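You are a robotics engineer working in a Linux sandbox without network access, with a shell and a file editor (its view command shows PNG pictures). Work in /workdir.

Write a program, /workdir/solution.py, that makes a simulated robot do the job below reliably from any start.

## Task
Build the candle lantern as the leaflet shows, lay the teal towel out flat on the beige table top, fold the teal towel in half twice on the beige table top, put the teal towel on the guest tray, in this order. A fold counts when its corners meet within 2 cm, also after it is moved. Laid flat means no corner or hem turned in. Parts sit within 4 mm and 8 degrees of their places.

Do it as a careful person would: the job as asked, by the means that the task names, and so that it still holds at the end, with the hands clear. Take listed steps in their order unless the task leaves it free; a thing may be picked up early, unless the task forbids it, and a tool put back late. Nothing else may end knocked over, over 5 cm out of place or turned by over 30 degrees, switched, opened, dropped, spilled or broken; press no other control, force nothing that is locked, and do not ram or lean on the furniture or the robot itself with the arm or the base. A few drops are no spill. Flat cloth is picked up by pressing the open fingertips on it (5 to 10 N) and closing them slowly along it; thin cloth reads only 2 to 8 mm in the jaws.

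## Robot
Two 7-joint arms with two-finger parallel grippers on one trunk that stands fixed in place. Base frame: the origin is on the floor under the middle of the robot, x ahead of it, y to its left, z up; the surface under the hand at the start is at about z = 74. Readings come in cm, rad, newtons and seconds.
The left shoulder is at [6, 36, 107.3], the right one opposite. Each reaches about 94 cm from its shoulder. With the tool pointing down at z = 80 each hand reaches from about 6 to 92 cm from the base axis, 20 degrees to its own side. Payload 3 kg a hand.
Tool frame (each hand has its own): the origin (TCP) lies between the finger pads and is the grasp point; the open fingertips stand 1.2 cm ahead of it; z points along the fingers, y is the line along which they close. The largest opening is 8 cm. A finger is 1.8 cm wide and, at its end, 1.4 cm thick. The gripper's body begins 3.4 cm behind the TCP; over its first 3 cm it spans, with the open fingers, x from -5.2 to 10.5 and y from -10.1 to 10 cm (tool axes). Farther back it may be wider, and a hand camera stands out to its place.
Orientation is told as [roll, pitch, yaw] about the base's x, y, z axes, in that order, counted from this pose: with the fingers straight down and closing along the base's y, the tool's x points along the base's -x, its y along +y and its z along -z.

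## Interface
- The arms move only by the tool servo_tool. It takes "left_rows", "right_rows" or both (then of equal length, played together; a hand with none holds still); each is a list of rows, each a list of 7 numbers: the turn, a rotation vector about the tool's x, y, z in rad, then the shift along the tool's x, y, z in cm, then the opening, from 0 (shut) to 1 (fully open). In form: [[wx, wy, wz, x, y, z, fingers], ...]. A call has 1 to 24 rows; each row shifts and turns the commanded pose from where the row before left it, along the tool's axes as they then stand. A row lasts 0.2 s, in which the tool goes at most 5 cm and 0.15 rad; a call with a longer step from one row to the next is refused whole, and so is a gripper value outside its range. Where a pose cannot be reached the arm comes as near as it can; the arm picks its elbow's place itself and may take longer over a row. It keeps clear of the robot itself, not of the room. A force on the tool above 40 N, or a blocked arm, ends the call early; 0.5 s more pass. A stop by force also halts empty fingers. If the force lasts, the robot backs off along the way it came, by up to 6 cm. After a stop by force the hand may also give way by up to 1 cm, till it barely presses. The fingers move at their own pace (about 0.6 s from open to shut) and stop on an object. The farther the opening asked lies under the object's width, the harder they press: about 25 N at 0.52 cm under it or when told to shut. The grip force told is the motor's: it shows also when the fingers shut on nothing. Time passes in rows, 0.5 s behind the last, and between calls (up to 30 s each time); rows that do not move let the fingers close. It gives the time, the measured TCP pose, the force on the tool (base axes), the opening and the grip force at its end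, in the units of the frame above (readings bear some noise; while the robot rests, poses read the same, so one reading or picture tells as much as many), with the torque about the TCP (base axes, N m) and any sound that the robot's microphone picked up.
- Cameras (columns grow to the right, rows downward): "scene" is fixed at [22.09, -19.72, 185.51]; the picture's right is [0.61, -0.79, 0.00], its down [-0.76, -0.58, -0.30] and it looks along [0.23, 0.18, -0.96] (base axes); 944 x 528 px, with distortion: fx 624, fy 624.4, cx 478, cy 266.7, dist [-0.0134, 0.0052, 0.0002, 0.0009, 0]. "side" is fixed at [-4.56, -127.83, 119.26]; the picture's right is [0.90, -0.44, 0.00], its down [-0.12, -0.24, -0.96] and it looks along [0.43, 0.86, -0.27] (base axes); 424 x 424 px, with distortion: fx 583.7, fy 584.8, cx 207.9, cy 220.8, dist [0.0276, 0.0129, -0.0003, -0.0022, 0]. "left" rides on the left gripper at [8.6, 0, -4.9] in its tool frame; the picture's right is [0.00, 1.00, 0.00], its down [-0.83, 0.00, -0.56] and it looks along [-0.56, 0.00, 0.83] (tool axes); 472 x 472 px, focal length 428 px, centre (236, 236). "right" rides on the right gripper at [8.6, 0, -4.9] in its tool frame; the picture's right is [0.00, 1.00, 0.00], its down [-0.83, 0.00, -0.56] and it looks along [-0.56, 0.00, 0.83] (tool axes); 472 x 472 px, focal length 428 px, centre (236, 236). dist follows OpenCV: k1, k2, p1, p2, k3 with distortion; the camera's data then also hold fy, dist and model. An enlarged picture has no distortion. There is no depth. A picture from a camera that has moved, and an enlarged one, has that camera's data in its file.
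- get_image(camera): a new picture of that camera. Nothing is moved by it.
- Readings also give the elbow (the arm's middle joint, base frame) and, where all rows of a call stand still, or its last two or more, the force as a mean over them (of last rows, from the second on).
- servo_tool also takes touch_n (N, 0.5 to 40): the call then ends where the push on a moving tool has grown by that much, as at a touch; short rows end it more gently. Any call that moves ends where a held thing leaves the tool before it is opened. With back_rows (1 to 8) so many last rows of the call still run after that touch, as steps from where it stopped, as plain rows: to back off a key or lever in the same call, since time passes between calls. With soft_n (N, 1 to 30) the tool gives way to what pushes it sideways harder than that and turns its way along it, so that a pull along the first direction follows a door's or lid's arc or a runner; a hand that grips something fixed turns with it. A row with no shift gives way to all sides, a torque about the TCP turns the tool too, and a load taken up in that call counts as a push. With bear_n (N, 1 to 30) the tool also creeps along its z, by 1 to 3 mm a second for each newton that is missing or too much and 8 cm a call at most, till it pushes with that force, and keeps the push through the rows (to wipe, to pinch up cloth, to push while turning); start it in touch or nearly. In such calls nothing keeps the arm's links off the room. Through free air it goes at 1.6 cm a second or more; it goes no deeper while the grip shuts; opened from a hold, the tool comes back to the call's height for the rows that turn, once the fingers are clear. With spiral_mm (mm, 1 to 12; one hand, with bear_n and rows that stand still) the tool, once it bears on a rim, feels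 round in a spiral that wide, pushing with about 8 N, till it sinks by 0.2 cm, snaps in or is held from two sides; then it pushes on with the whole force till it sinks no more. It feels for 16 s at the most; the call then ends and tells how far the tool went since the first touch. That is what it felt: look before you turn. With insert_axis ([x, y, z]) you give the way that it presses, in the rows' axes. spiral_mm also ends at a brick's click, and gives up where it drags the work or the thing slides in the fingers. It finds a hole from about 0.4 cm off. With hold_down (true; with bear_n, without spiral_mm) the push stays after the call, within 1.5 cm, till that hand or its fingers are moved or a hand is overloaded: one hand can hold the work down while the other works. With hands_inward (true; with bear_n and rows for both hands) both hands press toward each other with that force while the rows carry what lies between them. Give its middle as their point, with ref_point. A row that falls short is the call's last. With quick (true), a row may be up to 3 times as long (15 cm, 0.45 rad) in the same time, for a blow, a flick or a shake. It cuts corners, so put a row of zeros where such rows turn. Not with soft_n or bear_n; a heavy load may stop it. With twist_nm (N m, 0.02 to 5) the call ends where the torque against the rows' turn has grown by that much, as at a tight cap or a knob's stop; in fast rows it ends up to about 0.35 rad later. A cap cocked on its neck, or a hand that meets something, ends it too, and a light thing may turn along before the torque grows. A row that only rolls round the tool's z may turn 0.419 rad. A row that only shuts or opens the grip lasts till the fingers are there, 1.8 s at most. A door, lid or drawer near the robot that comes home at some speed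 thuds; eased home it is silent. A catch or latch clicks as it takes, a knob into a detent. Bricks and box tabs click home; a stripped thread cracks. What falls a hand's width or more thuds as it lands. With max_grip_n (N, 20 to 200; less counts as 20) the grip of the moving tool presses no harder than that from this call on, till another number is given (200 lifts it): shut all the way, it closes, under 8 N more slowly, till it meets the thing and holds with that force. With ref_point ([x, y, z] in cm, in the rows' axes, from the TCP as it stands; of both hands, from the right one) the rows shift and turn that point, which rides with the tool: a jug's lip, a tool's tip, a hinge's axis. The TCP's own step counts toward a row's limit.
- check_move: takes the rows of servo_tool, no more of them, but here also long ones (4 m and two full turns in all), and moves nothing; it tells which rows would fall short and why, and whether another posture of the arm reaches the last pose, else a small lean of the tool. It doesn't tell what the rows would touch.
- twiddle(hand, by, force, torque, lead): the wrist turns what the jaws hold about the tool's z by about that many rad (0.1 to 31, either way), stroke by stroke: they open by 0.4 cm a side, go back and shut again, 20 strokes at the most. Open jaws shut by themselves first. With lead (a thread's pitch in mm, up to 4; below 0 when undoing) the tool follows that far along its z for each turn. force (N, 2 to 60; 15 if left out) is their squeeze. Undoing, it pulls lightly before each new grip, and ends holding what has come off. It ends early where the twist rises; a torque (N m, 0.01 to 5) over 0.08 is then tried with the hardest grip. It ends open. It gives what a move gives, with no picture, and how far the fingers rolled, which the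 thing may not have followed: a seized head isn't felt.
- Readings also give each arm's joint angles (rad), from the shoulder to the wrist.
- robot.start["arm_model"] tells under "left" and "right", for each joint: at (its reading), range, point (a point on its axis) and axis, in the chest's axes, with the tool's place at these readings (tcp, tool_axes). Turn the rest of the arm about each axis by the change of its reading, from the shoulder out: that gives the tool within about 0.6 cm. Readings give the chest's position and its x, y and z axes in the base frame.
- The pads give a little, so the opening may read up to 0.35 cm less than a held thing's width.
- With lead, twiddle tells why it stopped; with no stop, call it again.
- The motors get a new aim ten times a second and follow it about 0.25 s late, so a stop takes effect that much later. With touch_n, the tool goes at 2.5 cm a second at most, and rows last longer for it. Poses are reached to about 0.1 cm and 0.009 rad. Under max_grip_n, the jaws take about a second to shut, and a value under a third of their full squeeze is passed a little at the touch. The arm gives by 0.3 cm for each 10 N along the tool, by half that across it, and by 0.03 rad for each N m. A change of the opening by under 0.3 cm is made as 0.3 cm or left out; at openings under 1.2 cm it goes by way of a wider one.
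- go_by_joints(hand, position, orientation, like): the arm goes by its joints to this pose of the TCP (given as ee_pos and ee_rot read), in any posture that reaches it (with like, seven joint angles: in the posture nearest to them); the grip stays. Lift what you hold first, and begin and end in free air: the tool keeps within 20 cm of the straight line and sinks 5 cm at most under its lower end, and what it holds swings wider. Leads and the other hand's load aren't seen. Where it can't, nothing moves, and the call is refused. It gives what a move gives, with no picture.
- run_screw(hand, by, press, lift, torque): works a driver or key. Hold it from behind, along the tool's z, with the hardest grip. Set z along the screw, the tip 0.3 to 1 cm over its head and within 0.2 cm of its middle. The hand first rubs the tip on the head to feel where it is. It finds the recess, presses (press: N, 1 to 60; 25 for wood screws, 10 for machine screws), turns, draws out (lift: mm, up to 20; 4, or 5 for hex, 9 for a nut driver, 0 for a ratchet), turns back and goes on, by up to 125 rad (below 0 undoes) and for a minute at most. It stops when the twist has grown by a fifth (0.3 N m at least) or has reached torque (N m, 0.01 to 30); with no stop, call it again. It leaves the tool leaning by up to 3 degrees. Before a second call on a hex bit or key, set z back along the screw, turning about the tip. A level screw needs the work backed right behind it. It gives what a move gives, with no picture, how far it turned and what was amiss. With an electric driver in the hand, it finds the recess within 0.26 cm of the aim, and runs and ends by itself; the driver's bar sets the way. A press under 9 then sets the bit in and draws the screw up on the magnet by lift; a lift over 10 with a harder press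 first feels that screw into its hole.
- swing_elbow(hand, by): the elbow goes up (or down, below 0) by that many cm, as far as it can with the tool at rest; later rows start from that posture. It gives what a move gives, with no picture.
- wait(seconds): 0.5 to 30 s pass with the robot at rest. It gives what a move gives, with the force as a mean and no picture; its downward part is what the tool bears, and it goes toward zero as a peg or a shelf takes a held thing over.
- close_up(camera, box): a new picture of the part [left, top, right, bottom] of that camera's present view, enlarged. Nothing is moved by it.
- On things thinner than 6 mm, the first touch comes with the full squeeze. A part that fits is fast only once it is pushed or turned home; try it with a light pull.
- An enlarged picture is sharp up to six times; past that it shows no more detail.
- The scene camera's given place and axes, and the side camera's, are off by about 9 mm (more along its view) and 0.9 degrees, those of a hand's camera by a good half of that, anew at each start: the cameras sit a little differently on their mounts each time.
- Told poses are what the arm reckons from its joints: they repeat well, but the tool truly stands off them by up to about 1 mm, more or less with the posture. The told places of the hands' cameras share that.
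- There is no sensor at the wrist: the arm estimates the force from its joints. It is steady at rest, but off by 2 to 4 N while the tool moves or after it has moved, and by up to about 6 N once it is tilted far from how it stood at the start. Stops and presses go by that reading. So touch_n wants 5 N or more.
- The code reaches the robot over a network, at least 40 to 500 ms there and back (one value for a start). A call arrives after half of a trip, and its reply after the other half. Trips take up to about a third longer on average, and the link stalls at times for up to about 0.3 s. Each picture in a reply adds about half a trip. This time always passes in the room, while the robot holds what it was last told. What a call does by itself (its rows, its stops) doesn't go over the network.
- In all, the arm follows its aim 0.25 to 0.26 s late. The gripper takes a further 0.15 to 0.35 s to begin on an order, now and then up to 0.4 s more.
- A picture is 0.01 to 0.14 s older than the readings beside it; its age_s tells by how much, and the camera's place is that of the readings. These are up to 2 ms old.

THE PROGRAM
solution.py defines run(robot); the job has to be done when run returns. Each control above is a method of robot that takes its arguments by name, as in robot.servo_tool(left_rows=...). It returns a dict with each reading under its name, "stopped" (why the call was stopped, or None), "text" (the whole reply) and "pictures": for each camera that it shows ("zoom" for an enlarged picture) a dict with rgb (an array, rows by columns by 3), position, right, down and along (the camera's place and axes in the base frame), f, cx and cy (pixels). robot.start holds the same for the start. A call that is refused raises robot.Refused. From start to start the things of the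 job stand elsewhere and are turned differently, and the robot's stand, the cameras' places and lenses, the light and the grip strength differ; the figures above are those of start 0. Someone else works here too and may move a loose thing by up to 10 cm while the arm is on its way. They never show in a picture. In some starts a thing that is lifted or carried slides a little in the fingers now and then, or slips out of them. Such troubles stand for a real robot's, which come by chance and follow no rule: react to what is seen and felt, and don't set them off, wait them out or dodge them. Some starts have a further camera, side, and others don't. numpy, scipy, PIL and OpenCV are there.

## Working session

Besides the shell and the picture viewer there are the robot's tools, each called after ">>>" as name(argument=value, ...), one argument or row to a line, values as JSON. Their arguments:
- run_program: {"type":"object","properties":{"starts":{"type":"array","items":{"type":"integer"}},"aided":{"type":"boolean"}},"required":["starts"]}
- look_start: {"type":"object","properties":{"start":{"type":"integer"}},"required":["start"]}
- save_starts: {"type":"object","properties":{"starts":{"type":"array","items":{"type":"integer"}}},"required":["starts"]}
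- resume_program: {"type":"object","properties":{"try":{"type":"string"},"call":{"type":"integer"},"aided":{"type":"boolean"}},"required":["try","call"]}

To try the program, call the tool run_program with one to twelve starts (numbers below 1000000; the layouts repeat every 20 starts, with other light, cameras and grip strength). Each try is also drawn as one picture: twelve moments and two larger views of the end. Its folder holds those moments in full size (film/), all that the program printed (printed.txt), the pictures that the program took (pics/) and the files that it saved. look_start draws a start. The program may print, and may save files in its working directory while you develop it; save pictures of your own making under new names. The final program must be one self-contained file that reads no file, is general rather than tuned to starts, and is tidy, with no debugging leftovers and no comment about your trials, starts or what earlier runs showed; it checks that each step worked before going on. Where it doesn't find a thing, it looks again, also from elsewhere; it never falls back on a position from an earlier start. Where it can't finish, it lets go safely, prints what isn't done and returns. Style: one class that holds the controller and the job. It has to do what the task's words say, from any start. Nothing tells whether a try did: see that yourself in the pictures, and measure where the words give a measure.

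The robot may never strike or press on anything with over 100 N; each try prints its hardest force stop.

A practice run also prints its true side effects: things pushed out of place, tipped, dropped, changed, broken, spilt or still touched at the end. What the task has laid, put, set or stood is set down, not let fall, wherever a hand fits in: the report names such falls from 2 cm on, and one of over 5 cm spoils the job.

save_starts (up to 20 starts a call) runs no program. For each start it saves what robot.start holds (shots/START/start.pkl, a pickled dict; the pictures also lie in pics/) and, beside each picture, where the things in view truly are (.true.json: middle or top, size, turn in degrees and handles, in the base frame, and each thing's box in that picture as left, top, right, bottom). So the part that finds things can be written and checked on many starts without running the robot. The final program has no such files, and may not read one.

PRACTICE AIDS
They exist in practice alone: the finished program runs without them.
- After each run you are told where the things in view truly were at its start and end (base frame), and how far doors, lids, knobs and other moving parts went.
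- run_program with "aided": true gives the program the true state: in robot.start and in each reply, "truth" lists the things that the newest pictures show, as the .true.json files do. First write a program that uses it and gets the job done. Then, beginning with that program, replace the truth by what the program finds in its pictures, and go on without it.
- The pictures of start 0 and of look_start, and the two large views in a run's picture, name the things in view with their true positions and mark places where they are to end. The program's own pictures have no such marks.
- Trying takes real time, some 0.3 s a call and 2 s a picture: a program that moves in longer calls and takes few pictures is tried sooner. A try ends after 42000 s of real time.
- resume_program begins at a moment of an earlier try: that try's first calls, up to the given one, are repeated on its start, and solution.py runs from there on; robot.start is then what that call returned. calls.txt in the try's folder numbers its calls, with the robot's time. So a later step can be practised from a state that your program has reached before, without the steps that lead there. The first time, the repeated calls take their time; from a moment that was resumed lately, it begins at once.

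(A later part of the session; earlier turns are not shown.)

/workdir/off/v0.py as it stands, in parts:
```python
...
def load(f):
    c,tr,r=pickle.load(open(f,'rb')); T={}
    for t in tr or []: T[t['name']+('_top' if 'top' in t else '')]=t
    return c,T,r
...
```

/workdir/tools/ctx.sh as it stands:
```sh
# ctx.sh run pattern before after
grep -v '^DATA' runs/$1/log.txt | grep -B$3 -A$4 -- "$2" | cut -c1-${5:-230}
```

```bash
cd /workdir; for s in 402 406 414 416 418 419; do echo == $s; sh tools/ctx.sh 049_start$s '^Setback.*\(forearm on\|does not stand\|near the robot\)' 5 4 250; done
```

```text
== 402
   SHORT right ['take_tip'] [26.9 -18.1 90.0] [26.3 -17.7 78.7] [-0.201, 0.175, 0.606, 2.958, -1.19, 0.103, 0.019]
   !! #725 stopped in row 6 (right hand): the arm was blocked (arm near the robot's body); the commanded pose is now the 
1734s #725   pinch 5.0 -> RAISED stopped in row 6 (right hand): the arm was blocked (arm near [54.6 -19.6 0.3] [25.4 -19.5 0.3] [25.6 24.3 0.3] [54.6 24.9 0.4] open 0.98 | R[26.5 -17.5 79.7] g4.98 f[-0 -1 1]
1734s #725  take_tip right -> RAISED stopped in row 6 (right hand): the arm was blocked (arm near 
1734s #725 spread_by_diagonal  -> RAISED stopped in row 6 (right hand): the arm was blocked (arm near 
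Setback: stopped in row 6 (right hand): the arm was blocked (arm near the robot's body); the commanded pose is now the measured one
   SHORT right ['let_go'] [58.0 -38.0 118.0] [26.5 -17.5 79.7] [-0.117, 0.103, 0.559, 2.986, -1.122, 0.075, 0.463]
1739s #728 let_go  -> None 
1741s #730 look_at_towel  -> towel(area 1295 44.8x30.2 at [40.6 2.7] ax [-0.00 1.00] tips [26 -19]112 [55 25]115 [54 -19]118 [26 24]124) v116 T [54.6 -19.6 0.3] [25.4 -19.5 0.3] [25.6 24.3 0.3] [54.6 24.9 0.4] open 0.98
1741s #730 lies_flat  -> True 
== 406
   SHORT right ['first_fold'] [43.5 -9.5 77.0] [43.4 -8.7 77.8] [0.991, 0.482, -0.19, 2.306, 2.288, 0.031, -1.367]
493s #235  release  -> None [70.6 11.0 0.8] [40.9 11.6 1.0] [41.1 10.7 0.5] [70.7 10.0 0.3] open 0.52 | L[66.6 -9.4 77.2] g4.02 f[-2 1 -2] R[43.4 -9.5 77.2] g3.95 f[-1 2 -1]
495s #236 first_fold  -> None 
   !! #237 stopped in row 15 (left hand): the arm was blocked (forearm on something outside); the commanded pose is now t
499s #237 look_at_towel  -> RAISED stopped in row 15 (left hand): the arm was blocked (forearm  v50 T [70.6 11.0 0.8] [40.9 11.6 1.0] [41.1 10.7 0.5] [70.7 10.0 0.3] open 0.52
Setback: stopped in row 15 (left hand): the arm was blocked (forearm on something outside); the commanded pose is now the measured one
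500s #238  raise_elbow  -> None [12.89, 41.9, 138.7]
517s #243 let_go  -> None 
519s #245 look_at_towel  -> towel(area 669 30.5x23.1 at [55.9 0.3] ax [-1.00 0.01] tips [71 -10]92 [41 11]108 [71 11]108 [41 -11]113) v51 T [70.6 11.0 0.8] [40.9 11.6 1.0] [41.1 10.7 0.5] [70.7 10.0 0.3] open 0.52
519s #245 lies_flat  -> False 
== 414
103s #63  foot_offset v24 cup -> -0.21 
   SPIRAL from [78.96 -48.25 77.99] by [0.16 0.32 -1.18]
130s #70   sight_ring right -> ([79.02 -47.73 76.80] v25) 
130s #70  seated cup -> False 
130s #70 insert cup -0.2 -> RAISED the cup does not stand in its seat T[79.1, -47.9, 75.7] tilt 0 yaw -76.0T[65.5, -47.8, 75.1] tilt 0 yaw -91.0 | R[81.4 -48.4 90.1] g7.97 f[-1 1 1]
Setback: the cup does not stand in its seat
133s #71 let_go  -> None 
135s #73 find_tray  -> v26 (middle=[65.00 -47.60] length=34.60 width=22.20 axis=[1.00 -0.00])T[65.5, -47.8, 75.1] tilt 0 yaw -91.0
138s #75  sight_ring right -> ([79.06 -47.70 76.80] v27) 
144s #79  grasp right cup -> None T[79.1, -47.7, 75.7] tilt 0 yaw -76.0[-0.002, 0.005, -0.197][-0.222, 1.014, 0.086, 1.286, -0.099, 0.85, 0.087] | R[79.1 -47.7 76.9] g5.71 f[-0 1 0]
== 416
   !! #138 stopped in row 2 (right hand): it sank and bears again, or is held from two sides; the commanded pose is now t
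   SPIRAL from [69.21 -38.12 83.41] by [-0.28 0.53 -1.79]
245s #142   sight_ring right -> ([68.71 -37.51 83.35] v43) 
245s #142  seated chimney -> False 
245s #142 insert chimney 0.1 -> RAISED the chimney does not stand in its seat T[68.5, -37.7, 79.2] tilt 0 yaw -163.0T[55.1, -38.0, 75.1] tilt 0 yaw -89.0 | R[71.7 -38.2 96.3] g7.94 f[-0 0 0]
Setback: the chimney does not stand in its seat
249s #144 let_go  -> None 
251s #146 find_tray  -> v44 (middle=[54.93 -37.89] length=34.55 width=22.13 axis=[1.00 0.01])T[55.1, -38.0, 75.1] tilt 0 yaw -89.0
253s #148  sight_ring right -> ([68.74 -37.54 83.35] v45) 
260s #152  grasp right chimney -> None T[68.5, -37.6, 79.2] tilt 0 yaw -163.0[0.003, 0.007, -0.004][-0.056, 0.607, 0.031, 1.906, -0.026, 0.635, -0.005] | R[68.7 -37.6 81.6] g5.08 f[-0 -0 0]
== 418
   SHORT right ['first_fold'] [45.0 21.9 97.3] [45.0 -2.6 83.0] [1.742, 0.56, -0.831, 2.412, 1.065, 0.208, 0.056]
748s #292  release  -> None [42.2 12.4 0.5] [71.7 12.7 0.6] [72.0 11.5 0.3] [42.8 8.1 0.3] open 0.5 | L[68.1 -8.1 77.3] g4.03 f[-0 -1 0] R[44.9 -8.1 77.2] g4.02 f[1 -0 0]
750s #293 first_fold  -> None 
   !! #294 stopped in row 11 (left hand): the arm was blocked (forearm on something outside); the commanded pose is now t
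754s #294 look_at_towel  -> RAISED stopped in row 11 (left hand): the arm was blocked (forearm  v54 T [42.2 12.4 0.5] [71.7 12.7 0.6] [72.0 11.5 0.3] [42.8 8.1 0.3] open 0.5
Setback: stopped in row 11 (left hand): the arm was blocked (forearm on something outside); the commanded pose is now the measured one
756s #295  raise_elbow  -> None [20.2, 32.09, 136.39]
770s #299 let_go  -> None 
773s #301 look_at_towel  -> towel(area 663 30.6x22.7 at [57.3 1.4] ax [1.00 0.03] tips [73 -9]78 [42 12]108 [43 -10]115 [72 12]118) v55 T [42.2 12.4 0.5] [71.7 12.7 0.6] [72.0 11.5 0.3] [42.8 8.1 0.3] open 0.5
773s #301 lies_flat  -> False 
--
   SHORT right ['first_fold'] [45.0 21.9 98.3] [45.0 -1.5 84.4] [1.578, 0.417, -0.737, 2.464, 0.346, 0.164, 0.62]
   SHORT left ['first_fold'] [68.0 -8.1 77.0] [68.1 -6.5 78.3] [0.204, 1.419, 1.016, 0.853, -1.154, 1.464, 0.929]
   SHORT right ['first_fold'] [45.0 -8.1 77.0] [45.0 -7.1 77.6] [0.956, 0.513, -0.148, 2.255, 2.169, 0.019, -1.251]
   !! #664 stopped in row 16 (left hand): the arm was blocked (forearm on something outside); the commanded pose is now t
1850s #664 first_fold  -> RAISED stopped in row 16 (left hand): the arm was blocked (forearm  
Setback: stopped in row 16 (left hand): the arm was blocked (forearm on something outside); the commanded pose is now the measured one
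1854s #666  raise_elbow  -> None [25.79, 31.6, 132.89]
1868s #671  release  -> None [55.8 17.6 0.3] [47.8 0.6 0.3] [45.9 4.3 0.3] [53.3 16.7 0.3] open 0.24 | R[52.3 -12.0 78.1] g4.02 f[1 0 -0]
1877s #674 let_go  -> None 
1880s #676 look_at_towel  -> towel(area 308 32.8x14.2 at [52.7 1.8] ax [0.14 0.99] tips [53 -15]103 [48 14]110 [59 17]112 [61 12]112 [46 4]113 [54 17]145 [50 -13]150) v91 T [55.7 17.6 0.3] [47.8 1.0 0.3] [46.0 4.7 0.3] [53.3 16.7 0.3] open 0.24
== 419
   SHORT right ['turn_out'] [28.7 -21.9 84.5] [28.8 -21.9 79.8] [-0.794, -0.728, 1.758, 2.92, 1.452, 0.808, -1.997]
1894s #724  turn_out 2.4 -> None [29.4 24.1 1.1] [50.1 5.4 0.3] [34.2 -28.5 3.7] [49.0 -9.5 0.3] open 0.62 | L[29.1 22.0 79.4] g2.38 f[-0 -3 -2] R[28.8 -21.9 79.8] g2.41 f[-3 -1 -1]
1894s #724 spread_by_edge  -> None 
   !! #725 stopped in row 5 (left hand): the arm was blocked (forearm on something outside); the commanded pose is now th
1896s #725 look_at_towel  -> RAISED stopped in row 5 (left hand): the arm was blocked (forearm o v108 T [29.4 24.1 1.1] [50.1 5.4 0.3] [34.2 -29.3 0.8] [49.0 -9.5 0.3] open 0.62
Setback: stopped in row 5 (left hand): the arm was blocked (forearm on something outside); the commanded pose is now the measured one
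1899s #727  raise_elbow  -> None [7.6, 43.62, 138.98]
1918s #733 let_go  -> None 
1920s #735 look_at_towel  -> towel(area 801 53.6x22.8 at [40.4 -2.2] ax [-0.05 1.00] tips [29 24]110 [52 -13]137 [51 4]139 [52 -5]140 [51 7]142) v109 T [29.4 24.1 1.1] [50.1 5.4 0.3] [34.2 -29.3 0.8] [49.0 -9.5 0.3] open 0.63
1920s #735 lies_flat  -> False 
```

```bash
cd /workdir; f(){ awk -v a=$2 -v b=$3 '$1>=a && $1<=b' runs/049_start$1/arm.txt | sed -E 's/\[[-0-9., ]+\] ([0-9.]+) \[/g\1 R[/' | cut -c1-250; grep -m1 find_edges runs/049_start$1/log.txt; echo; }; f 406 212 240; f 419 715 728
```

```text
212 407.9 ['first_fold'] [65.68, 8.41, 91.94] [28.41, 29.91, 130.29] g5.98 R[42.6, -3.62, 91.96] [13.69, -31.1, 138.71] [0.3, 1.6, 0.1] 6.0 [0.154, 0.543, 0.314, 1.723, -0.166, 0.955, 0.511]
213 409.9 ['pinch'] [65.84, 2.46, 77.2] [33.51, 25.5, 121.42] g5.98 R[42.41, 2.3, 77.18] [29.89, -28.81, 128.39] [-1.8, 0.6, 0.3] 6.0 [0.295, 0.878, 0.248, 1.562, -0.246, 0.778, 0.625]
214 411.8 ['pinch'] [65.96, 2.49, 75.77] [33.9, 25.3, 120.39] g5.98 R[42.37, 2.31, 75.88] [30.5, -28.31, 127.5] [-0.1, 1.4, 2.9] 6.0 [0.3, 0.909, 0.241, 1.546, -0.25, 0.761, 0.625]
215 424.6 ['pinch'] [65.96, 2.32, 75.6] [34.01, 25.21, 120.3] g0.61 R[42.46, 2.27, 75.79] [30.39, -28.21, 127.51] [0.0, 1.8, 10.2] 0.62 [0.304, 0.913, 0.239, 1.545, -0.246, 0.754, 0.63]
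216 426.3 ['pinch'] [65.87, 2.48, 77.04] [33.61, 25.5, 121.31] g0.43 R[42.42, 2.2, 77.42] [29.5, -28.6, 128.7] [0.2, 1.2, -0.2] 0.58 [0.297, 0.878, 0.244, 1.566, -0.239, 0.77, 0.627]
217 430.0 ['first_fold'] [66.66, 20.57, 97.39] [25.29, 31.71, 133.29] g0.42 R[43.56, 20.48, 97.42] [24.99, -26.5, 132.09] [0.3, 1.5, 0.2] 0.56 [0.152, 0.398, 0.162, 1.766, -0.265, 1.115, 0.41]
218 432.1 ['first_fold'] [66.68, 20.46, 97.42] [25.29, 31.71, 133.29] g0.42 R[43.53, 20.47, 97.42] [24.99, -26.5, 132.09] [0.1, 1.4, 0.3] 0.56 [0.152, 0.398, 0.162, 1.765, -0.265, 1.115, 0.41]
219 437.0 ['first_fold'] [66.43, -9.46, 77.0] [32.2, 16.59, 109.4] g0.42 R[43.44, -9.5, 77.0] [21.01, -18.6, 130.48] [0.3, 2.0, -0.7] 0.56 [0.593, 1.255, 0.178, 0.808, -0.318, 1.269, 0.752]
220 441.0 ['first_fold'] [66.45, 20.71, 96.82] [25.21, 31.98, 133.4] g0.42 R[43.33, 20.61, 96.78] [16.2, -20.31, 134.09] [0.6, 0.2, -0.1] 0.54 [0.126, 0.393, 0.185, 1.794, -0.271, 1.082, 0.419]
221 443.0 ['first_fold'] [66.49, 20.63, 96.74] [25.29, 31.99, 133.31] g0.42 R[43.41, 20.58, 96.72] [16.2, -20.31, 134.09] [0.5, 0.3, -0.5] 0.54 [0.127, 0.394, 0.185, 1.792, -0.272, 1.084, 0.419]
222 445.8 ['first_fold'] [66.44, -9.4, 76.89] [32.4, 16.8, 109.11] g0.42 R[43.52, -9.54, 77.06] [23.3, -22.89, 131.71] [0.3, -0.3, 0.8] 0.54 [0.576, 1.265, 0.215, 0.798, -0.353, 1.279, 0.761]
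223 450.5 ['first_fold'] [66.54, 20.59, 97.17] [25.4, 32.42, 133.3] g0.42 R[43.44, 20.54, 97.2] [10.69, -17.1, 133.51] [0.6, 0.5, 0.2] 0.54 [0.084, 0.398, 0.236, 1.778, -0.293, 1.105, 0.428]
224 452.5 ['first_fold'] [66.55, 20.62, 97.16] [25.4, 32.42, 133.3] g0.42 R[43.44, 20.54, 97.22] [10.69, -17.1, 133.51] [0.9, 1.0, 0.3] 0.54 [0.084, 0.398, 0.236, 1.78, -0.293, 1.103, 0.428]
225 457.3 ['first_fold'] [66.63, -7.36, 78.83] [35.9, 23.0, 109.2] g0.42 R[43.44, -8.65, 77.79] [19.28, -18.61, 131.5] [0.1, -0.3, 0.0] 0.54 [0.201, 1.365, 0.965, 0.932, -1.093, 1.435, 0.965]
226 462.1 ['first_fold'] [66.52, 20.34, 98.3] [30.61, 45.71, 126.49] g0.42 R[43.44, 20.4, 98.37] [3.69, -13.2, 130.61] [-0.3, 0.5, 1.0] 0.54 [-0.681, 0.846, 1.285, 1.709, -0.956, 1.447, 0.794]
227 464.1 ['first_fold'] [66.55, 20.38, 98.27] [30.61, 45.71, 126.49] g0.42 R[43.42, 20.43, 98.35] [3.69, -13.2, 130.61] [-0.6, 0.6, 0.8] 0.54 [-0.679, 0.846, 1.283, 1.707, -0.958, 1.449, 0.794]
228 466.7 ['first_fold'] [66.51, -9.44, 76.95] [34.1, 19.4, 106.32] g0.42 R[43.4, -9.45, 77.0] [9.99, -11.31, 128.31] [-0.8, 0.9, 0.8] 0.54 [0.332, 1.447, 0.923, 0.731, -1.066, 1.457, 0.913]
229 470.7 ['first_fold'] [66.49, 20.58, 96.94] [30.9, 46.21, 125.81] g0.42 R[43.36, 20.63, 96.86] [2.9, -11.89, 129.2] [0.9, -0.5, -0.6] 0.54 [-0.686, 0.871, 1.279, 1.721, -0.981, 1.433, 0.805]
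230 472.7 ['first_fold'] [66.54, 20.5, 96.94] [30.89, 46.1, 125.81] g0.42 R[43.34, 20.66, 96.81] [2.9, -11.91, 129.1] [0.7, -0.6, -0.2] 0.54 [-0.684, 0.873, 1.279, 1.719, -0.981, 1.433, 0.805]
231 475.5 ['first_fold'] [66.61, -9.46, 76.97] [34.1, 19.49, 106.2] g0.42 R[43.45, -9.6, 77.09] [8.71, -10.6, 127.71] [-0.6, 1.4, -0.2] 0.54 [0.325, 1.456, 0.949, 0.728, -1.094, 1.463, 0.915]
232 479.6 ['first_fold'] [66.52, 20.58, 97.31] [30.81, 46.41, 125.81] g0.42 R[43.61, 20.58, 97.26] [2.7, -11.81, 129.0] [-0.3, 1.3, 0.2] 0.54 [-0.695, 0.876, 1.295, 1.719, -0.984, 1.442, 0.806]
233 481.7 ['first_fold'] [66.52, 20.58, 97.29] [30.91, 46.4, 125.81] g0.42 R[43.59, 20.62, 97.26] [2.61, -11.79, 129.0] [-0.5, 1.2, -0.1] 0.54 [-0.695, 0.876, 1.295, 1.719, -0.986, 1.44, 0.806]
234 485.0 ['first_fold'] [66.64, -9.44, 76.91] [34.01, 19.29, 106.1] g0.42 R[43.44, -9.46, 76.99] [8.3, -10.3, 127.39] [-0.7, 0.8, -0.7] 0.54 [0.332, 1.456, 0.941, 0.717, -1.086, 1.464, 0.915]
235 493.3 ['release'] [66.63, -9.36, 77.15] [34.1, 19.39, 106.3] g4.02 R[43.41, -9.48, 77.22] [8.31, -10.49, 127.59] [-0.7, 1.7, -1.0] 3.95 [0.326, 1.449, 0.941, 0.728, -1.084, 1.466, 0.916]
236 494.7 ['first_fold'] [66.67, -9.36, 85.19] [34.58, 20.59, 110.59] g4.02 R[43.43, -9.48, 85.22] [7.79, -17.8, 134.3] [-0.9, 0.7, 0.2] 3.95 [0.274, 1.33, 1.018, 0.805, -1.084, 1.566, 0.932]
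237 499.0 ['look_at_towel'] [59.58, 32.65, 113.58] [17.8, 55.1, 131.01] g8.0 R[43.44, -9.44, 85.17] [7.8, -17.71, 134.3] [-0.1, 0.8, -0.4] 3.95 [-1.381, 0.792, 1.836, 1.922, -0.784, 1.527, 0.613]
238 500.5 ['raise_elbow'] [59.58, 32.62, 113.56] [12.89, 41.9, 138.7] g8.0 R[43.44, -9.46, 85.18] [7.8, -17.71, 134.3] [0.0, 1.1, -0.6] 3.95 [-1.737, 0.234, 1.904, 1.972, -0.267, 1.267, 0.246]
239 502.0 ['let_go'] [57.95, 42.05, 118.04] [10.2, 47.41, 137.6] g8.0 R[43.42, -9.38, 85.15] [7.8, -17.71, 134.3] [-0.3, 1.1, -0.8] 3.95 [-1.89, 0.405, 1.97, 1.916, -0.382, 1.401, 0.175]
240 506.5 ['let_go'] [57.97, 42.0, 117.96] [10.3, 36.5, 139.7] g8.0 R[43.41, -9.4, 85.15] [7.8, -17.71, 134.3] [0.0, 0.5, 1.1] 3.95 [-0.122, -0.124, 0.007, 1.932, 0.0, 1.333, -0.113]
4s #4  find_edges  -> None near 37.8 wall 59.4 T[73.4, -4.0, 74.0]

715 1868.8 ['pinch'] [32.26, 19.34, 75.54] [21.41, 28.9, 135.2] g4.39 R[56.23, -13.01, 75.71] [22.7, -15.31, 126.29] [-1.9, 0.4, 1.8] 4.39 [0.353, 0.293, 0.168, 2.916, -0.007, -0.042, -0.405]
716 1872.3 ['pinch'] [30.97, 18.3, 75.54] [21.02, 27.9, 135.2] g0.76 R[54.91, -14.04, 75.51] [22.31, -15.6, 127.0] [0.5, 0.7, 8.8] 0.49 [0.412, 0.295, 0.168, 2.936, 0.021, -0.08, -0.358]
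717 1873.6 ['pinch'] [30.81, 18.3, 77.12] [18.99, 29.12, 136.5] g0.46 R[54.74, -14.14, 77.17] [21.41, -16.1, 128.1] [-1.9, -0.2, -1.8] 0.49 [0.367, 0.215, 0.218, 2.958, 0.019, -0.017, -0.351]
718 1876.5 ['stretch'] [53.17, 18.05, 107.95] [9.29, 33.43, 139.68] g0.43 R[53.02, -18.04, 107.98] [12.9, -42.0, 138.71] [-2.6, -0.3, -1.1] 0.49 [0.051, -0.138, 0.302, 2.199, 0.047, 1.077, -1.241]
719 1880.1 ['stretch'] [52.97, 23.96, 108.01] [7.58, 34.1, 139.89] g0.43 R[53.0, -23.92, 108.03] [11.59, -45.99, 137.88] [-2.4, 2.6, 0.5] 0.49 [0.01, -0.199, 0.229, 2.265, 0.052, 1.072, -1.358]
720 1882.9 ['spread'] [65.27, 21.86, 102.75] [20.91, 33.8, 136.3] g0.43 R[65.24, -21.96, 102.84] [18.71, -22.49, 134.21] [-2.3, 0.3, -1.3] 0.49 [0.017, 0.229, 0.23, 1.892, -0.059, 1.026, -1.302]
721 1885.0 ['spread'] [65.27, 21.86, 102.75] [20.91, 33.8, 136.3] g0.43 R[65.24, -21.95, 102.83] [18.71, -22.49, 134.21] [-2.3, 0.2, -1.3] 0.49 [0.017, 0.229, 0.23, 1.894, -0.059, 1.028, -1.302]
722 1889.2 ['spread'] [32.65, 21.93, 76.48] [20.39, 29.7, 135.89] g0.43 R[32.65, -21.84, 76.34] [13.8, -19.81, 134.61] [-2.3, -0.7, 1.7] 0.49 [0.464, 0.246, -0.093, 2.948, -0.421, -0.058, -0.782]
723 1891.2 ['release'] [33.69, 21.98, 76.59] [20.6, 30.21, 135.92] g2.38 R[33.62, -21.92, 76.55] [12.7, -18.59, 134.12] [-3.1, 0.2, -0.4] 2.41 [0.408, 0.246, -0.054, 2.925, -0.422, -0.033, -0.791]
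724 1894.0 ['turn_out'] [29.06, 21.97, 79.42] [16.1, 35.1, 138.29] g2.38 R[28.76, -21.88, 79.8] [-3.81, -14.5, 129.9] [-2.8, -0.6, -1.3] 2.41 [-0.717, 0.105, 1.101, 3.033, -0.347, 0.161, -0.84]
725 1896.0 ['look_at_towel'] [31.69, 22.4, 87.3] [10.3, 50.2, 136.39] g2.38 R[28.76, -21.92, 79.81] [-3.81, -14.5, 129.9] [-2.6, -0.1, -0.1] 2.41 [-1.796, 0.532, 2.026, 2.965, -0.749, 0.675, -0.604]
726 1897.2 ['let_go'] [31.64, 22.38, 87.33] [10.3, 50.2, 136.39] g5.38 R[28.76, -21.93, 79.81] [-3.81, -14.5, 129.9] [-2.6, 0.0, 0.0] 2.41 [-1.798, 0.534, 2.032, 2.967, -0.752, 0.679, -0.6]
727 1898.7 ['raise_elbow'] [31.56, 22.37, 87.27] [7.6, 43.62, 138.98] g5.38 R[28.75, -21.91, 79.82] [-3.81, -14.5, 129.9] [-2.7, -0.1, -0.4] 2.41 [-2.108, 0.375, 2.44, 3.0, -0.386, 0.559, -0.85]
728 1900.8 ['let_go'] [54.07, 26.41, 91.94] [16.51, 29.39, 137.51] g5.38 R[28.77, -21.91, 79.82] [-3.81, -14.5, 129.9] [-2.2, -0.2, 0.0] 2.41 [-2.014, -0.18, 2.208, 2.344, 0.23, 0.803, -1.546]
4s #4  find_edges  -> None near 27.6 wall 56.6 T[63.4, -9.0, 74.0]
```

```bash
cd /workdir; grep -c SHORT runs/049_*/log.txt runs/048_*/log.txt; grep -h "SHORT\|ELBOW" runs/048_*/log.txt | cut -c1-140; grep -h "SHORT" runs/049_*/log.txt | grep -v first_fold | cut -c1-140; grep -v '^DATA' runs/049_start402/log.txt | awk '$1+0>=1690 && $1+0<=1735 || /SHORT/' | cut -c1-250 | tail -14
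```

```text
runs/049_start400/log.txt:0
runs/049_start401/log.txt:0
runs/049_start402/log.txt:21
runs/049_start403/log.txt:11
runs/049_start406/log.txt:2
runs/049_start408/log.txt:0
runs/049_start410/log.txt:6
runs/049_start412/log.txt:0
runs/049_start414/log.txt:23
runs/049_start416/log.txt:0
runs/049_start418/log.txt:25
runs/049_start419/log.txt:2
runs/048_start303/log.txt:8
runs/048_start304/log.txt:0
runs/048_start305/log.txt:0
runs/048_start311/log.txt:0
runs/048_start313/log.txt:0
runs/048_start315/log.txt:0
runs/048_start317/log.txt:0
runs/048_start320/log.txt:2
runs/048_start322/log.txt:19
runs/048_start326/log.txt:0
runs/048_start329/log.txt:0
runs/048_start332/log.txt:0
   SHORT left ['trail'] [56.2 -16.0 130.0] [56.4 -14.7 129.6] [0.346, 0.234, 0.658, 1.487, -0.951, 1.051, 1.211]
   SHORT left ['trail'] [56.2 -16.0 130.0] [56.5 -14.9 129.7] [0.281, 0.267, 0.759, 1.463, -1.004, 1.094, 1.236]
   SHORT left ['trail'] [56.2 -16.0 130.0] [56.5 -14.9 129.4] [0.382, 0.243, 0.625, 1.473, -0.953, 1.063, 1.208]
   SHORT left ['trail'] [56.2 -16.0 130.0] [56.4 -14.7 129.3] [0.461, 0.229, 0.531, 1.478, -0.923, 1.065, 1.253]
   SHORT left ['trail'] [56.2 -16.0 130.0] [56.2 -14.5 128.6] [0.525, 0.216, 0.454, 1.496, -0.909, 1.054, 1.255]
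   SHORT left ['trail'] [56.2 -16.0 130.0] [56.4 -14.1 129.3] [0.674, 0.213, 0.286, 1.471, -0.874, 1.077, 1.307]
   SHORT left ['trail'] [56.2 -16.0 130.0] [56.5 -14.8 129.3] [0.775, 0.208, 0.162, 1.482, -0.836, 1.018, 1.22]
   SHORT left ['trail'] [56.2 -16.0 130.0] [56.4 -14.8 129.7] [0.241, 0.265, 0.799, 1.475, -1.007, 1.089, 1.232]
   SHORT left ['take_tip'] [41.9 -7.4 90.0] [41.9 -5.4 92.4] [-0.206, 0.468, 1.096, 2.159, -0.536, 0.878, 0.01]
   SHORT left ['pinch'] [42.1 -8.6 80.5] [41.9 -5.4 92.3] [-0.204, 0.469, 1.094, 2.159, -0.539, 0.876, 0.005]
   SHORT left ['turn_out'] [25.1 21.8 84.7] [25.2 21.8 79.9] [0.314, -0.021, 0.346, 3.018, -0.41, 0.438, -0.534]
   SHORT right ['turn_out'] [25.2 -17.7 84.7] [25.8 -17.7 78.8] [-0.309, 0.133, 0.862, 3.03, -0.4, 0.12, -0.616]
   SHORT right ['look_at_towel'] [42.9 2.1 124.1] [25.8 -17.7 78.8] [-0.309, 0.133, 0.86, 3.03, -0.401, 0.12, -0.616]
   SHORT right ['look_at_towel'] [29.6 -12.9 126.1] [25.8 -17.7 78.8] [-0.309, 0.133, 0.86, 3.03, -0.401, 0.12, -0.616]
   SHORT right ['look_at_towel'] [29.5 -12.9 126.1] [25.8 -17.7 78.8] [-0.309, 0.133, 0.86, 3.03, -0.401, 0.12, -0.616]
   SHORT right ['look_at_towel'] [29.5 -12.9 126.1] [25.8 -17.7 78.8] [-0.309, 0.133, 0.86, 3.03, -0.401, 0.12, -0.616]
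   SHORT right ['take_tip'] [26.6 -17.8 90.0] [25.8 -17.7 78.8] [-0.309, 0.133, 0.86, 3.03, -0.401, 0.12, -0.616]
   SHORT left ['turn_out'] [27.4 16.2 86.2] [27.6 16.1 84.2] [-2.066, 0.173, 2.861, 3.032, 0.913, 0.253, -1.648]
   SHORT right ['turn_out'] [28.2 -0.0 86.2] [28.1 -0.0 85.2] [-1.108, -0.155, 2.199, 2.66, 1.019, 0.38, -1.421]
   SHORT left ['look_at_towel'] [54.0 20.1 92.0] [27.6 16.1 84.3] [-2.077, 0.178, 2.859, 3.032, 0.885, 0.265, -1.628]
   SHORT left ['look_at_towel'] [58.0 42.0 118.0] [27.7 16.0 84.4] [-2.082, 0.18, 2.861, 3.03, 0.873, 0.269, -1.618]
   SHORT left ['turn_out'] [25.2 21.1 84.5] [25.2 21.1 79.8] [0.253, -0.005, 0.426, 2.998, -0.401, 0.447, -0.522]
   SHORT right ['turn_out'] [25.1 -16.8 84.6] [25.4 -16.9 79.5] [-0.518, 0.117, 1.117, 3.032, -0.356, 0.15, -0.613]
   SHORT left ['pinch'] [22.1 21.3 78.3] [22.2 21.3 82.3] [0.918, -0.141, -0.066, 3.028, -0.487, 0.67, -0.152]
   SHORT right ['pinch'] [26.5 -16.7 78.4] [26.8 -16.5 82.8] [-1.534, 0.183, 2.033, 3.033, -0.864, 0.232, -0.332]
   SHORT right ['let_go'] [58.0 -38.0 118.0] [26.8 -16.6 82.9] [-1.539, 0.187, 2.035, 3.035, -0.869, 0.234, -0.33]
   SHORT left ['turn_out'] [27.3 15.6 86.2] [27.3 15.6 84.2] [-2.053, 0.175, 2.861, 3.032, 0.881, 0.251, -1.6]
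   SHORT left ['look_at_towel'] [54.0 19.6 92.0] [27.4 15.6 84.3] [-2.056, 0.178, 2.861, 3.032, 0.866, 0.253, -1.588]
   SHORT left ['look_at_towel'] [58.0 42.0 118.0] [27.4 15.6 84.5] [-2.061, 0.185, 2.864, 3.035, 0.852, 0.257, -1.578]
   SHORT left ['turn_out'] [25.1 21.5 84.6] [25.2 21.6 79.9] [0.197, -0.021, 0.469, 3.016, -0.405, 0.431, -0.531]
   SHORT right ['turn_out'] [25.2 -17.6 84.7] [25.8 -17.6 78.6] [-0.267, 0.148, 0.794, 3.019, -0.503, 0.119, -0.543]
   SHORT right ['look_at_towel'] [42.9 2.1 124.1] [25.8 -17.6 78.6] [-0.265, 0.148, 0.792, 3.019, -0.503, 0.119, -0.541]
   SHORT right ['look_at_towel'] [29.1 -18.5 126.1] [25.8 -17.6 78.6] [-0.26, 0.147, 0.792, 3.016, -0.503, 0.127, -0.536]
   SHORT right ['look_at_towel'] [29.4 -15.2 126.1] [25.8 -17.6 78.6] [-0.26, 0.147, 0.792, 3.016, -0.503, 0.127, -0.536]
   SHORT right ['look_at_towel'] [29.4 -15.2 126.1] [25.8 -17.6 78.6] [-0.26, 0.147, 0.792, 3.016, -0.503, 0.127, -0.536]
   SHORT right ['take_tip'] [27.4 -18.4 90.0] [25.8 -17.6 78.6] [-0.26, 0.147, 0.792, 3.016, -0.503, 0.127, -0.536]
   SHORT right ['pinch'] [28.4 -17.8 80.5] [26.0 -17.6 79.1] [-0.353, 0.12, 0.922, 3.035, -0.333, 0.115, -0.414]
   SHORT right ['let_go'] [58.0 -38.0 118.0] [26.1 -17.6 79.1] [-0.354, 0.12, 0.922, 3.035, -0.333, 0.117, -0.415]
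   SHORT left ['look_at_towel'] [54.0 30.3 92.0] [38.9 27.9 88.9] [-0.838, 0.333, 1.1, 2.386, 2.855, -0.572, -1.168]
   SHORT left ['look_at_towel'] [58.0 42.0 118.0] [38.9 27.9 89.0] [-0.843, 0.332, 1.105, 2.386, 2.859, -0.574, -1.169]
   SHORT left ['turn_out'] [25.3 21.9 84.6] [25.2 21.9 79.9] [0.265, -0.021, 0.387, 3.019, -0.412, 0.433, -0.534]
   SHORT right ['turn_out'] [25.1 -17.9 84.6] [25.4 -17.9 79.4] [1.216, 0.038, -0.346, 3.035, 0.56, 0.162, -1.26]
   SHORT left ['spread_by_edge'] [26.4 22.2 84.6] [26.4 22.1 80.6] [1.761, -0.113, -1.218, 3.002, -0.85, 0.494, -0.199]
   SHORT right ['spread_by_edge'] [26.3 -17.7 84.6] [26.2 -17.7 78.7] [-0.201, 0.175, 0.607, 2.958, -1.189, 0.103, 0.019]
   SHORT right ['look_at_towel'] [42.9 2.1 124.1] [26.3 -17.7 78.7] [-0.201, 0.175, 0.606, 2.958, -1.19, 0.103, 0.019]
   SHORT right ['look_at_towel'] [29.9 -14.6 126.1] [26.3 -17.7 78.7] [-0.201, 0.175, 0.606, 2.958, -1.19, 0.103, 0.019]
   SHORT right ['look_at_towel'] [29.9 -14.6 126.1] [26.3 -17.7 78.7] [-0.201, 0.175, 0.606, 2.958, -1.19, 0.103, 0.019]
   SHORT right ['look_at_towel'] [29.9 -14.6 126.1] [26.3 -17.7 78.7] [-0.201, 0.175, 0.606, 2.958, -1.19, 0.103, 0.019]
   SHORT right ['take_tip'] [26.9 -18.1 90.0] [26.3 -17.7 78.7] [-0.201, 0.175, 0.606, 2.958, -1.19, 0.103, 0.019]
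   SHORT right ['let_go'] [58.0 -38.0 118.0] [26.5 -17.5 79.7] [-0.117, 0.103, 0.559, 2.986, -1.122, 0.075, 0.463]
   SHORT left ['trail'] [55.6 -16.0 130.0] [55.1 -15.0 128.6] [0.332, 0.241, 0.714, 1.499, -0.99, 1.115, 1.323]
   SHORT left ['trail'] [55.6 -16.0 130.0] [55.1 -15.3 128.6] [0.436, 0.223, 0.581, 1.503, -0.942, 1.07, 1.257]
   SHORT left ['trail'] [55.6 -16.0 130.0] [55.5 -14.6 129.2] [0.496, 0.204, 0.494, 1.508, -0.92, 1.054, 1.264]
   SHORT left ['trail'] [55.6 -16.0 130.0] [55.1 -15.0 128.0] [0.532, 0.218, 0.473, 1.506, -0.925, 1.084, 1.316]
   SHORT left ['trail'] [55.6 -16.0 130.0] [55.0 -15.1 128.2] [0.386, 0.234, 0.649, 1.506, -0.97, 1.107, 1.326]
   SHORT left ['trail'] [55.6 -16.0 130.0] [55.9 -14.8 129.8] [0.4, 0.225, 0.607, 1.484, -0.941, 1.066, 1.23]
   SHORT left ['trail'] [55.6 -16.0 130.0] [55.0 -15.3 128.1] [0.452, 0.23, 0.572, 1.501, -0.949, 1.094, 1.319]
   SHORT left ['trail'] [55.6 -16.0 130.0] [54.9 -15.0 128.3] [0.553, 0.211, 0.45, 1.506, -0.915, 1.086, 1.309]
   SHORT left ['trail'] [55.6 -16.0 130.0] [55.9 -14.7 129.4] [0.48, 0.211, 0.504, 1.497, -0.906, 1.042, 1.194]
   SHORT right ['trail'] [51.4 16.0 130.0] [51.7 14.8 128.2] [0.569, 0.124, 0.443, 1.614, -0.89, 1.049, 1.306]
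   SHORT right ['trail'] [51.4 16.0 130.0] [51.7 14.4 129.3] [0.073, 0.155, 0.979, 1.613, -0.949, 1.073, 1.255]
   SHORT right ['trail'] [51.4 16.0 130.0] [51.7 14.6 129.1] [-0.103, 0.248, 1.23, 1.597, -1.068, 1.154, 1.293]
   SHORT right ['trail'] [51.4 16.0 130.0] [51.8 14.4 129.4] [0.106, 0.157, 0.946, 1.606, -0.951, 1.08, 1.255]
   SHORT right ['trail'] [51.4 16.0 130.0] [51.8 15.3 128.0] [0.354, 0.148, 0.681, 1.611, -0.93, 1.049, 1.271]
   SHORT right ['trail'] [51.4 16.0 130.0] [51.4 14.9 128.4] [0.654, 0.11, 0.349, 1.625, -0.867, 1.028, 1.276]
   SHORT right ['trail'] [61.4 16.0 130.0] [61.7 14.8 128.8] [0.506, 0.351, 0.447, 1.326, -0.932, 1.042, 1.169]
   SHORT left ['trail'] [61.4 -16.0 130.0] [61.5 -15.3 129.1] [0.499, 0.377, 0.489, 1.292, -0.979, 1.091, 1.222]
   SHORT left ['trail'] [61.4 -16.0 130.0] [61.6 -15.0 129.2] [0.564, 0.351, 0.384, 1.307, -0.915, 1.058, 1.175]
   SHORT left ['trail'] [61.4 -16.0 130.0] [61.4 -14.8 129.1] [0.616, 0.337, 0.309, 1.323, -0.878, 1.037, 1.162]
   SHORT right ['trail'] [61.4 16.0 130.0] [61.6 14.3 129.4] [0.499, 0.326, 0.436, 1.347, -0.901, 1.018, 1.107]
   SHORT right ['trail'] [61.4 16.0 130.0] [61.8 15.1 128.9] [0.761, 0.344, 0.124, 1.306, -0.803, 1.012, 1.141]
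   SHORT left ['trail'] [61.4 -16.0 130.0] [61.1 -15.2 128.9] [0.485, 0.363, 0.501, 1.314, -0.972, 1.084, 1.223]
   SHORT right ['trail'] [61.4 16.0 130.0] [61.5 14.3 129.4] [0.518, 0.321, 0.407, 1.353, -0.885, 1.009, 1.1]
   SHORT left ['trail'] [61.4 -16.0 130.0] [61.5 -15.0 129.6] [0.518, 0.349, 0.438, 1.314, -0.925, 1.047, 1.143]
   SHORT left ['spread'] [83.9 17.8 102.8] [82.8 17.9 103.1] [0.15, 1.091, 0.288, 0.473, -0.257, 1.593, -1.286]
   SHORT right ['spread'] [83.9 -17.8 102.8] [82.7 -17.9 103.2] [0.093, 1.124, 0.536, 0.45, -0.482, 1.621, -1.253]
   SHORT left ['spread'] [83.9 17.1 102.8] [82.6 17.3 103.2] [0.176, 1.052, 0.204, 0.531, -0.183, 1.564, -1.29]
   SHORT right ['spread'] [83.9 -17.1 102.8] [82.5 -17.4 103.1] [0.045, 1.117, 0.684, 0.511, -0.607, 1.614, -1.204]
   SHORT left ['trail'] [61.4 -16.0 130.0] [61.0 -15.1 128.7] [0.365, 0.389, 0.667, 1.321, -1.047, 1.119, 1.251]
   SHORT right ['trail'] [61.4 16.0 130.0] [61.6 14.2 129.4] [0.686, 0.319, 0.202, 1.33, -0.806, 1.021, 1.126]
   SHORT left ['trail'] [61.4 -16.0 130.0] [61.1 -15.2 129.0] [0.517, 0.354, 0.457, 1.319, -0.956, 1.072, 1.223]
   SHORT right ['trail'] [61.4 16.0 130.0] [61.6 14.2 129.4] [0.513, 0.318, 0.41, 1.36, -0.883, 1.0, 1.093]
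   SHORT left ['trail'] [61.4 -16.0 130.0] [61.6 -15.0 129.4] [0.529, 0.347, 0.419, 1.316, -0.915, 1.037, 1.124]
   SHORT left ['trail'] [61.4 -16.0 130.0] [61.1 -15.1 129.0] [0.351, 0.393, 0.689, 1.312, -1.059, 1.126, 1.255]
   SHORT left ['trail'] [61.4 -16.0 130.0] [61.5 -15.2 129.4] [0.422, 0.386, 0.588, 1.292, -1.016, 1.103, 1.21]
   SHORT left ['trail'] [61.4 -16.0 130.0] [61.2 -15.0 129.2] [0.501, 0.353, 0.468, 1.319, -0.949, 1.065, 1.19]
   SHORT right ['trail'] [61.4 16.0 130.0] [61.7 14.5 129.5] [0.501, 0.339, 0.442, 1.33, -0.906, 1.031, 1.11]
   SHORT left ['trail'] [61.4 -16.0 130.0] [60.7 -15.3 128.5] [0.471, 0.356, 0.52, 1.335, -0.983, 1.084, 1.244]
   SHORT right ['trail'] [56.4 16.0 130.0] [57.2 13.9 127.7] [0.332, 0.227, 0.639, 1.532, -0.937, 1.007, 1.196]
   SHORT left ['trail'] [56.4 -16.0 130.0] [55.8 -14.8 128.0] [0.532, 0.225, 0.459, 1.497, -0.92, 1.073, 1.307]
   SHORT right ['trail'] [56.4 16.0 130.0] [55.4 14.3 126.2] [0.597, 0.204, 0.375, 1.545, -0.873, 1.052, 1.318]
   SHORT left ['trail'] [56.4 -16.0 130.0] [56.6 -14.9 129.6] [0.323, 0.255, 0.696, 1.47, -0.974, 1.07, 1.22]
   SHORT left ['trail'] [56.4 -16.0 130.0] [56.0 -14.7 128.2] [0.44, 0.236, 0.565, 1.492, -0.942, 1.082, 1.302]
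   SHORT right ['trail'] [56.4 16.0 130.0] [56.9 13.7 128.9] [0.288, 0.216, 0.688, 1.524, -0.92, 1.016, 1.152]
   SHORT left ['trail'] [56.4 -16.0 130.0] [56.4 -14.8 129.4] [0.365, 0.234, 0.641, 1.489, -0.96, 1.052, 1.218]
   SHORT right ['trail'] [56.4 16.0 130.0] [56.7 14.7 127.3] [0.365, 0.234, 0.62, 1.527, -0.942, 1.014, 1.203]
   SHORT left ['trail'] [56.4 -16.0 130.0] [56.0 -14.9 127.6] [0.494, 0.243, 0.511, 1.484, -0.929, 1.094, 1.316]
   SHORT right ['trail'] [56.4 16.0 130.0] [56.1 14.3 127.0] [0.607, 0.197, 0.339, 1.545, -0.855, 1.0, 1.222]
   SHORT left ['trail'] [56.4 -16.0 130.0] [56.5 -15.0 129.6] [0.407, 0.234, 0.592, 1.478, -0.946, 1.042, 1.211]
   SHORT left ['trail'] [56.4 -16.0 130.0] [56.6 -15.2 128.3] [0.724, 0.216, 0.216, 1.494, -0.845, 0.991, 1.187]
   SHORT left ['trail'] [56.4 -16.0 130.0] [56.0 -14.8 127.6] [0.445, 0.248, 0.567, 1.482, -0.941, 1.101, 1.311]
   SHORT left ['turn_out'] [28.8 22.0 84.6] [29.1 22.0 79.4] [-0.717, 0.105, 1.101, 3.033, -0.347, 0.161, -0.84]
   SHORT right ['turn_out'] [28.7 -21.9 84.5] [28.8 -21.9 79.8] [-0.794, -0.728, 1.758, 2.92, 1.452, 0.808, -1.997]
   SHORT right ['spread_by_edge'] [26.3 -17.7 84.6] [26.2 -17.7 78.7] [-0.201, 0.175, 0.607, 2.958, -1.189, 0.103, 0.019]
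1719s #711 spread_by_edge  -> None 
   SHORT right ['look_at_towel'] [42.9 2.1 124.1] [26.3 -17.7 78.7] [-0.201, 0.175, 0.606, 2.958, -1.19, 0.103, 0.019]
   SHORT right ['look_at_towel'] [29.9 -14.6 126.1] [26.3 -17.7 78.7] [-0.201, 0.175, 0.606, 2.958, -1.19, 0.103, 0.019]
   SHORT right ['look_at_towel'] [29.9 -14.6 126.1] [26.3 -17.7 78.7] [-0.201, 0.175, 0.606, 2.958, -1.19, 0.103, 0.019]
   SHORT right ['look_at_towel'] [29.9 -14.6 126.1] [26.3 -17.7 78.7] [-0.201, 0.175, 0.606, 2.958, -1.19, 0.103, 0.019]
1732s #722 look_at_towel  -> towel(area 51 10.7x7.2 at [29.2 -14.6] ax [0.06 1.00] CUT tips [25 -19]93) v114 T [54.6 -19.6 0.3] [25.4 -19.5 0.3] [25.6 24.3 0.3] [54.6 24.9 0.4] open 0.98
1732s #722 lies_flat  -> False 
1732s #722 long_edge  -> None 
   SHORT right ['take_tip'] [26.9 -18.1 90.0] [26.3 -17.7 78.7] [-0.201, 0.175, 0.606, 2.958, -1.19, 0.103, 0.019]
1734s #725   pinch 5.0 -> RAISED stopped in row 6 (right hand): the arm was blocked (arm near [54.6 -19.6 0.3] [25.4 -19.5 0.3] [25.6 24.3 0.3] [54.6 24.9 0.4] open 0.98 | R[26.5 -17.5 79.7] g4.98 f[-0 -1 1]
1734s #725  take_tip right -> RAISED stopped in row 6 (right hand): the arm was blocked (arm near 
1734s #725 spread_by_diagonal  -> RAISED stopped in row 6 (right hand): the arm was blocked (arm near 
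   SHORT right ['let_go'] [58.0 -38.0 118.0] [26.5 -17.5 79.7] [-0.117, 0.103, 0.559, 2.986, -1.122, 0.075, 0.463]
```

```bash
cd /workdir; python3 - <<'EOF'
import pickle,glob,numpy as np
from scipy.spatial.transform import Rotation as R
s=pickle.load(open(sorted(glob.glob('shots/*/start.pkl'))[0],'rb')); m=s['arm_model']['right']
J=m['joints'] if isinstance(m,dict) and 'joints' in m else m
for j in J: print(j)
S=np.array(J[1]['point']); W=np.array(J[5]['point']); E=np.array(J[3]['point']); a=np.array(J[3]['axis'])
for q in (2.8,2.9,2.95,3.0,3.03):
    w=E+R.from_rotvec(a*(q-J[3]['at'])).apply(W-E); print(q,np.linalg.norm(w-S))
EOF
cat tools/mock.py | head -60
```

```text
at
range
point
axis
slides
tcp
tool_axes
# crude kinematic stand-in with a painter's renderer, to catch crashes before a real run
import pickle,json,glob,sys,runpy,os,numpy as np,cv2,math
from scipy.spatial.transform import Rotation as Rot
R0=np.diag([-1.,1.,-1.]); A=lambda *a:np.array(a,float)
class Refused(Exception): pass
PP={'brass candle cup':(2.9,2.2,(150,100,20)),'votive candle':(1.85,5.2,(215,205,180)),'amber glass chimney':(2.6,8.4,(170,90,30))}
class M:
    Refused=Refused
    def __init__(s,i):
        s.start=pickle.load(open(f'/workdir/shots/{i}/start.pkl','rb')); s.r={k:v for k,v in s.start.items() if k!='pictures'}
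        T={t['name']+('_top' if 'top' in t else ''):t for f in glob.glob(f'/workdir/shots/{i}/pics/*.true.json') for t in json.load(open(f))['things']}
        s.cx,s.cy=T['beige table top_top']['top'][:2]; s.leaf=T['leaflet']; s.p={n:A(*T[n]['centre'][:2],74) for n in PP}; s.h={}; s.cloth=set()
        c=A(*T['teal towel']['centre'][:2]); s.tw=c+A((-9,-9),(-3,0),(-11,10),(0,6),(9,10),(8,-10)); s.stage=int(sys.argv[2]) if len(sys.argv)>2 else 0
        s.fail=set(map(int,sys.argv[3:])); s.ng=0
    def pose(s,h): return np.array(s.r[h+'_ee_pos']),Rot.from_euler('xyz',s.r[h+'_ee_rot']).as_matrix()@R0
    def servo_tool(s,**k):
        rel=None; s.r['stopped']=None
        for h in('left','right'):
            p,R=s.pose(h); rows=k.get(h+'_rows') or []; assert len(rows)<=24; json.dumps(k)
            for w in rows:
                q=3 if k.get("quick") else 1; assert np.linalg.norm(w[:3])<=0.15*q and np.linalg.norm(w[3:6])<=5*q and 0<=w[6]<=1,w
                p=p+R@w[3:6]; R=R@Rot.from_rotvec(w[:3]).as_matrix(); g=w[6]*8
                if h in s.h:
                    n,o=s.h[h]; fl=74+(0 if p[1]>s.cy-22 else {2.9:.6,1.85:1,2.6:.95}[PP[n][0]]); p[2]=max(p[2],fl-o[2]); s.p[n]=p+o
                    if g>2*PP[n][0]: del s.h[h]
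                    else: g=2*PP[n][0]
                elif h in s.cloth:
                    if g>2: s.cloth.discard(h); rel=p
                    else: g=1.6
                elif g==0 and s.r[h+'_finger_gap']>0:
                    s.ng+=1; n=min(PP,key=lambda n:np.linalg.norm(s.p[n][:2]-p[:2]))
                    if s.ng in s.fail: pass
                    elif np.linalg.norm(s.p[n][:2]-p[:2])<1 and 'bear_n' not in k: s.h[h]=(n,s.p[n]-p); g=2*PP[n][0]
                    elif p[2]<79: s.cloth.add(h); g=1.6
                s.r[h+'_finger_gap']=round(g,2)
            s.r[h+'_ee_pos']=[round(float(x),2) for x in p]; s.r[h+'_ee_rot']=list(Rot.from_matrix(R@R0).as_euler('xyz'))
        if rel is not None and not s.cloth:
            s.stage+=1; x=rel[0]; y=(s.r['left_ee_pos'][1]+s.r['right_ee_pos'][1])/2; B=lambda x,y,a,b:A((x,y),(x+a,y),(x+a,y+b),(x,y+b))
            s.tw=[0,A((x,y-26.7),(x+24.6,y-10.4),(x+17.7,y),(x+24.6,y+10.4),(x,y+26.7)),B(x-4,y-22.3,29.5,44.6),B(x-3.2,y,29.5,22.5),B(x-4,y-11.2,15.5,22.5),B(x-11,rel[1]-5,22.5,15)][min(s.stage,5)]
        s.r['t']+=0.5+0.2*len(k.get('left_rows') or k.get('right_rows')); return dict(s.r)
    def swing_elbow(s,**k): return dict(s.r)
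    def wait(s,seconds): return dict(s.r)
    def go_by_joints(s,hand,position,orientation,like=None):
        s.r[hand+"_ee_pos"]=list(position); s.r[hand+"_ee_rot"]=list(orientation); return dict(s.r)
    def get_image(s,camera):
        c=dict(s.start['pictures'][camera])
        if camera not in('left','right'): return {'pictures':{camera:c}}
        p,R=s.pose(camera); c.update(position=p+R@[8.6,0,-4.9],right=R@[0,1,0],down=R@[-.828,0,-.561],along=R@[-.561,0,.828]); im=np.full((472,472,3),(110,100,85),np.uint8)
        def poly(P,col):
            d=(np.array(P,float)-c['position'])@np.array([c['right'],c['down'],c['along']]).T; o=[]
            for a,b in zip(d,np.roll(d,-1,0)):
                if a[2]>1: o.append(a)
                if (a[2]>1)!=(b[2]>1): o.append(a+(b-a)*(1-a[2])/(b[2]-a[2]))
            if len(o)>2: o=np.array(o); cv2.fillPoly(im,[np.int32(16*(236+427.6*o[:,:2]/o[:,2:]))],col,cv2.LINE_AA,4)
        box=lambda x,y,a,b,z:[(x-a,y-b,z),(x+a,y-b,z),(x+a,y+b,z),(x-a,y+b,z)]; an=np.linspace(0,6.283,48); disc=lambda q,r:q+np.c_[r*np.cos(an),r*np.sin(an),0*an]
        poly(box(s.cx,s.cy,35,65,74),(195,160,112)); a=math.radians(s.leaf['yaw']+90); n=A(math.cos(a),math.sin(a),0); t=A(-n[1],n[0],0); F=A(*s.leaf['centre'][:2],74)-9.65*n; U=14*n+A(0,0,26.5)
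        poly([F-21*t,F+21*t,F+21*t+U,F-21*t+U],(200,195,180)); poly(box(s.cx-13,s.cy-34.5,17.5,11,76.2),(95,64,47)); poly(disc(A(s.cx+.5,s.cy-34.5,75.55),2.975),(60,40,30))
        poly(np.c_[s.tw,np.full(len(s.tw),74.4)],(100,130,115))
        if s.stage==1: poly(np.c_[[s.tw[0],s.tw[0]+(.3,0),s.tw[3]+(-.3,-1),s.tw[3]+(-.6,-1)],np.full(4,74.8)],(70,95,85))
        for n,(r,H,col) in PP.items():
  File "<stdin>", line 6, in <module>
KeyError: 1
```

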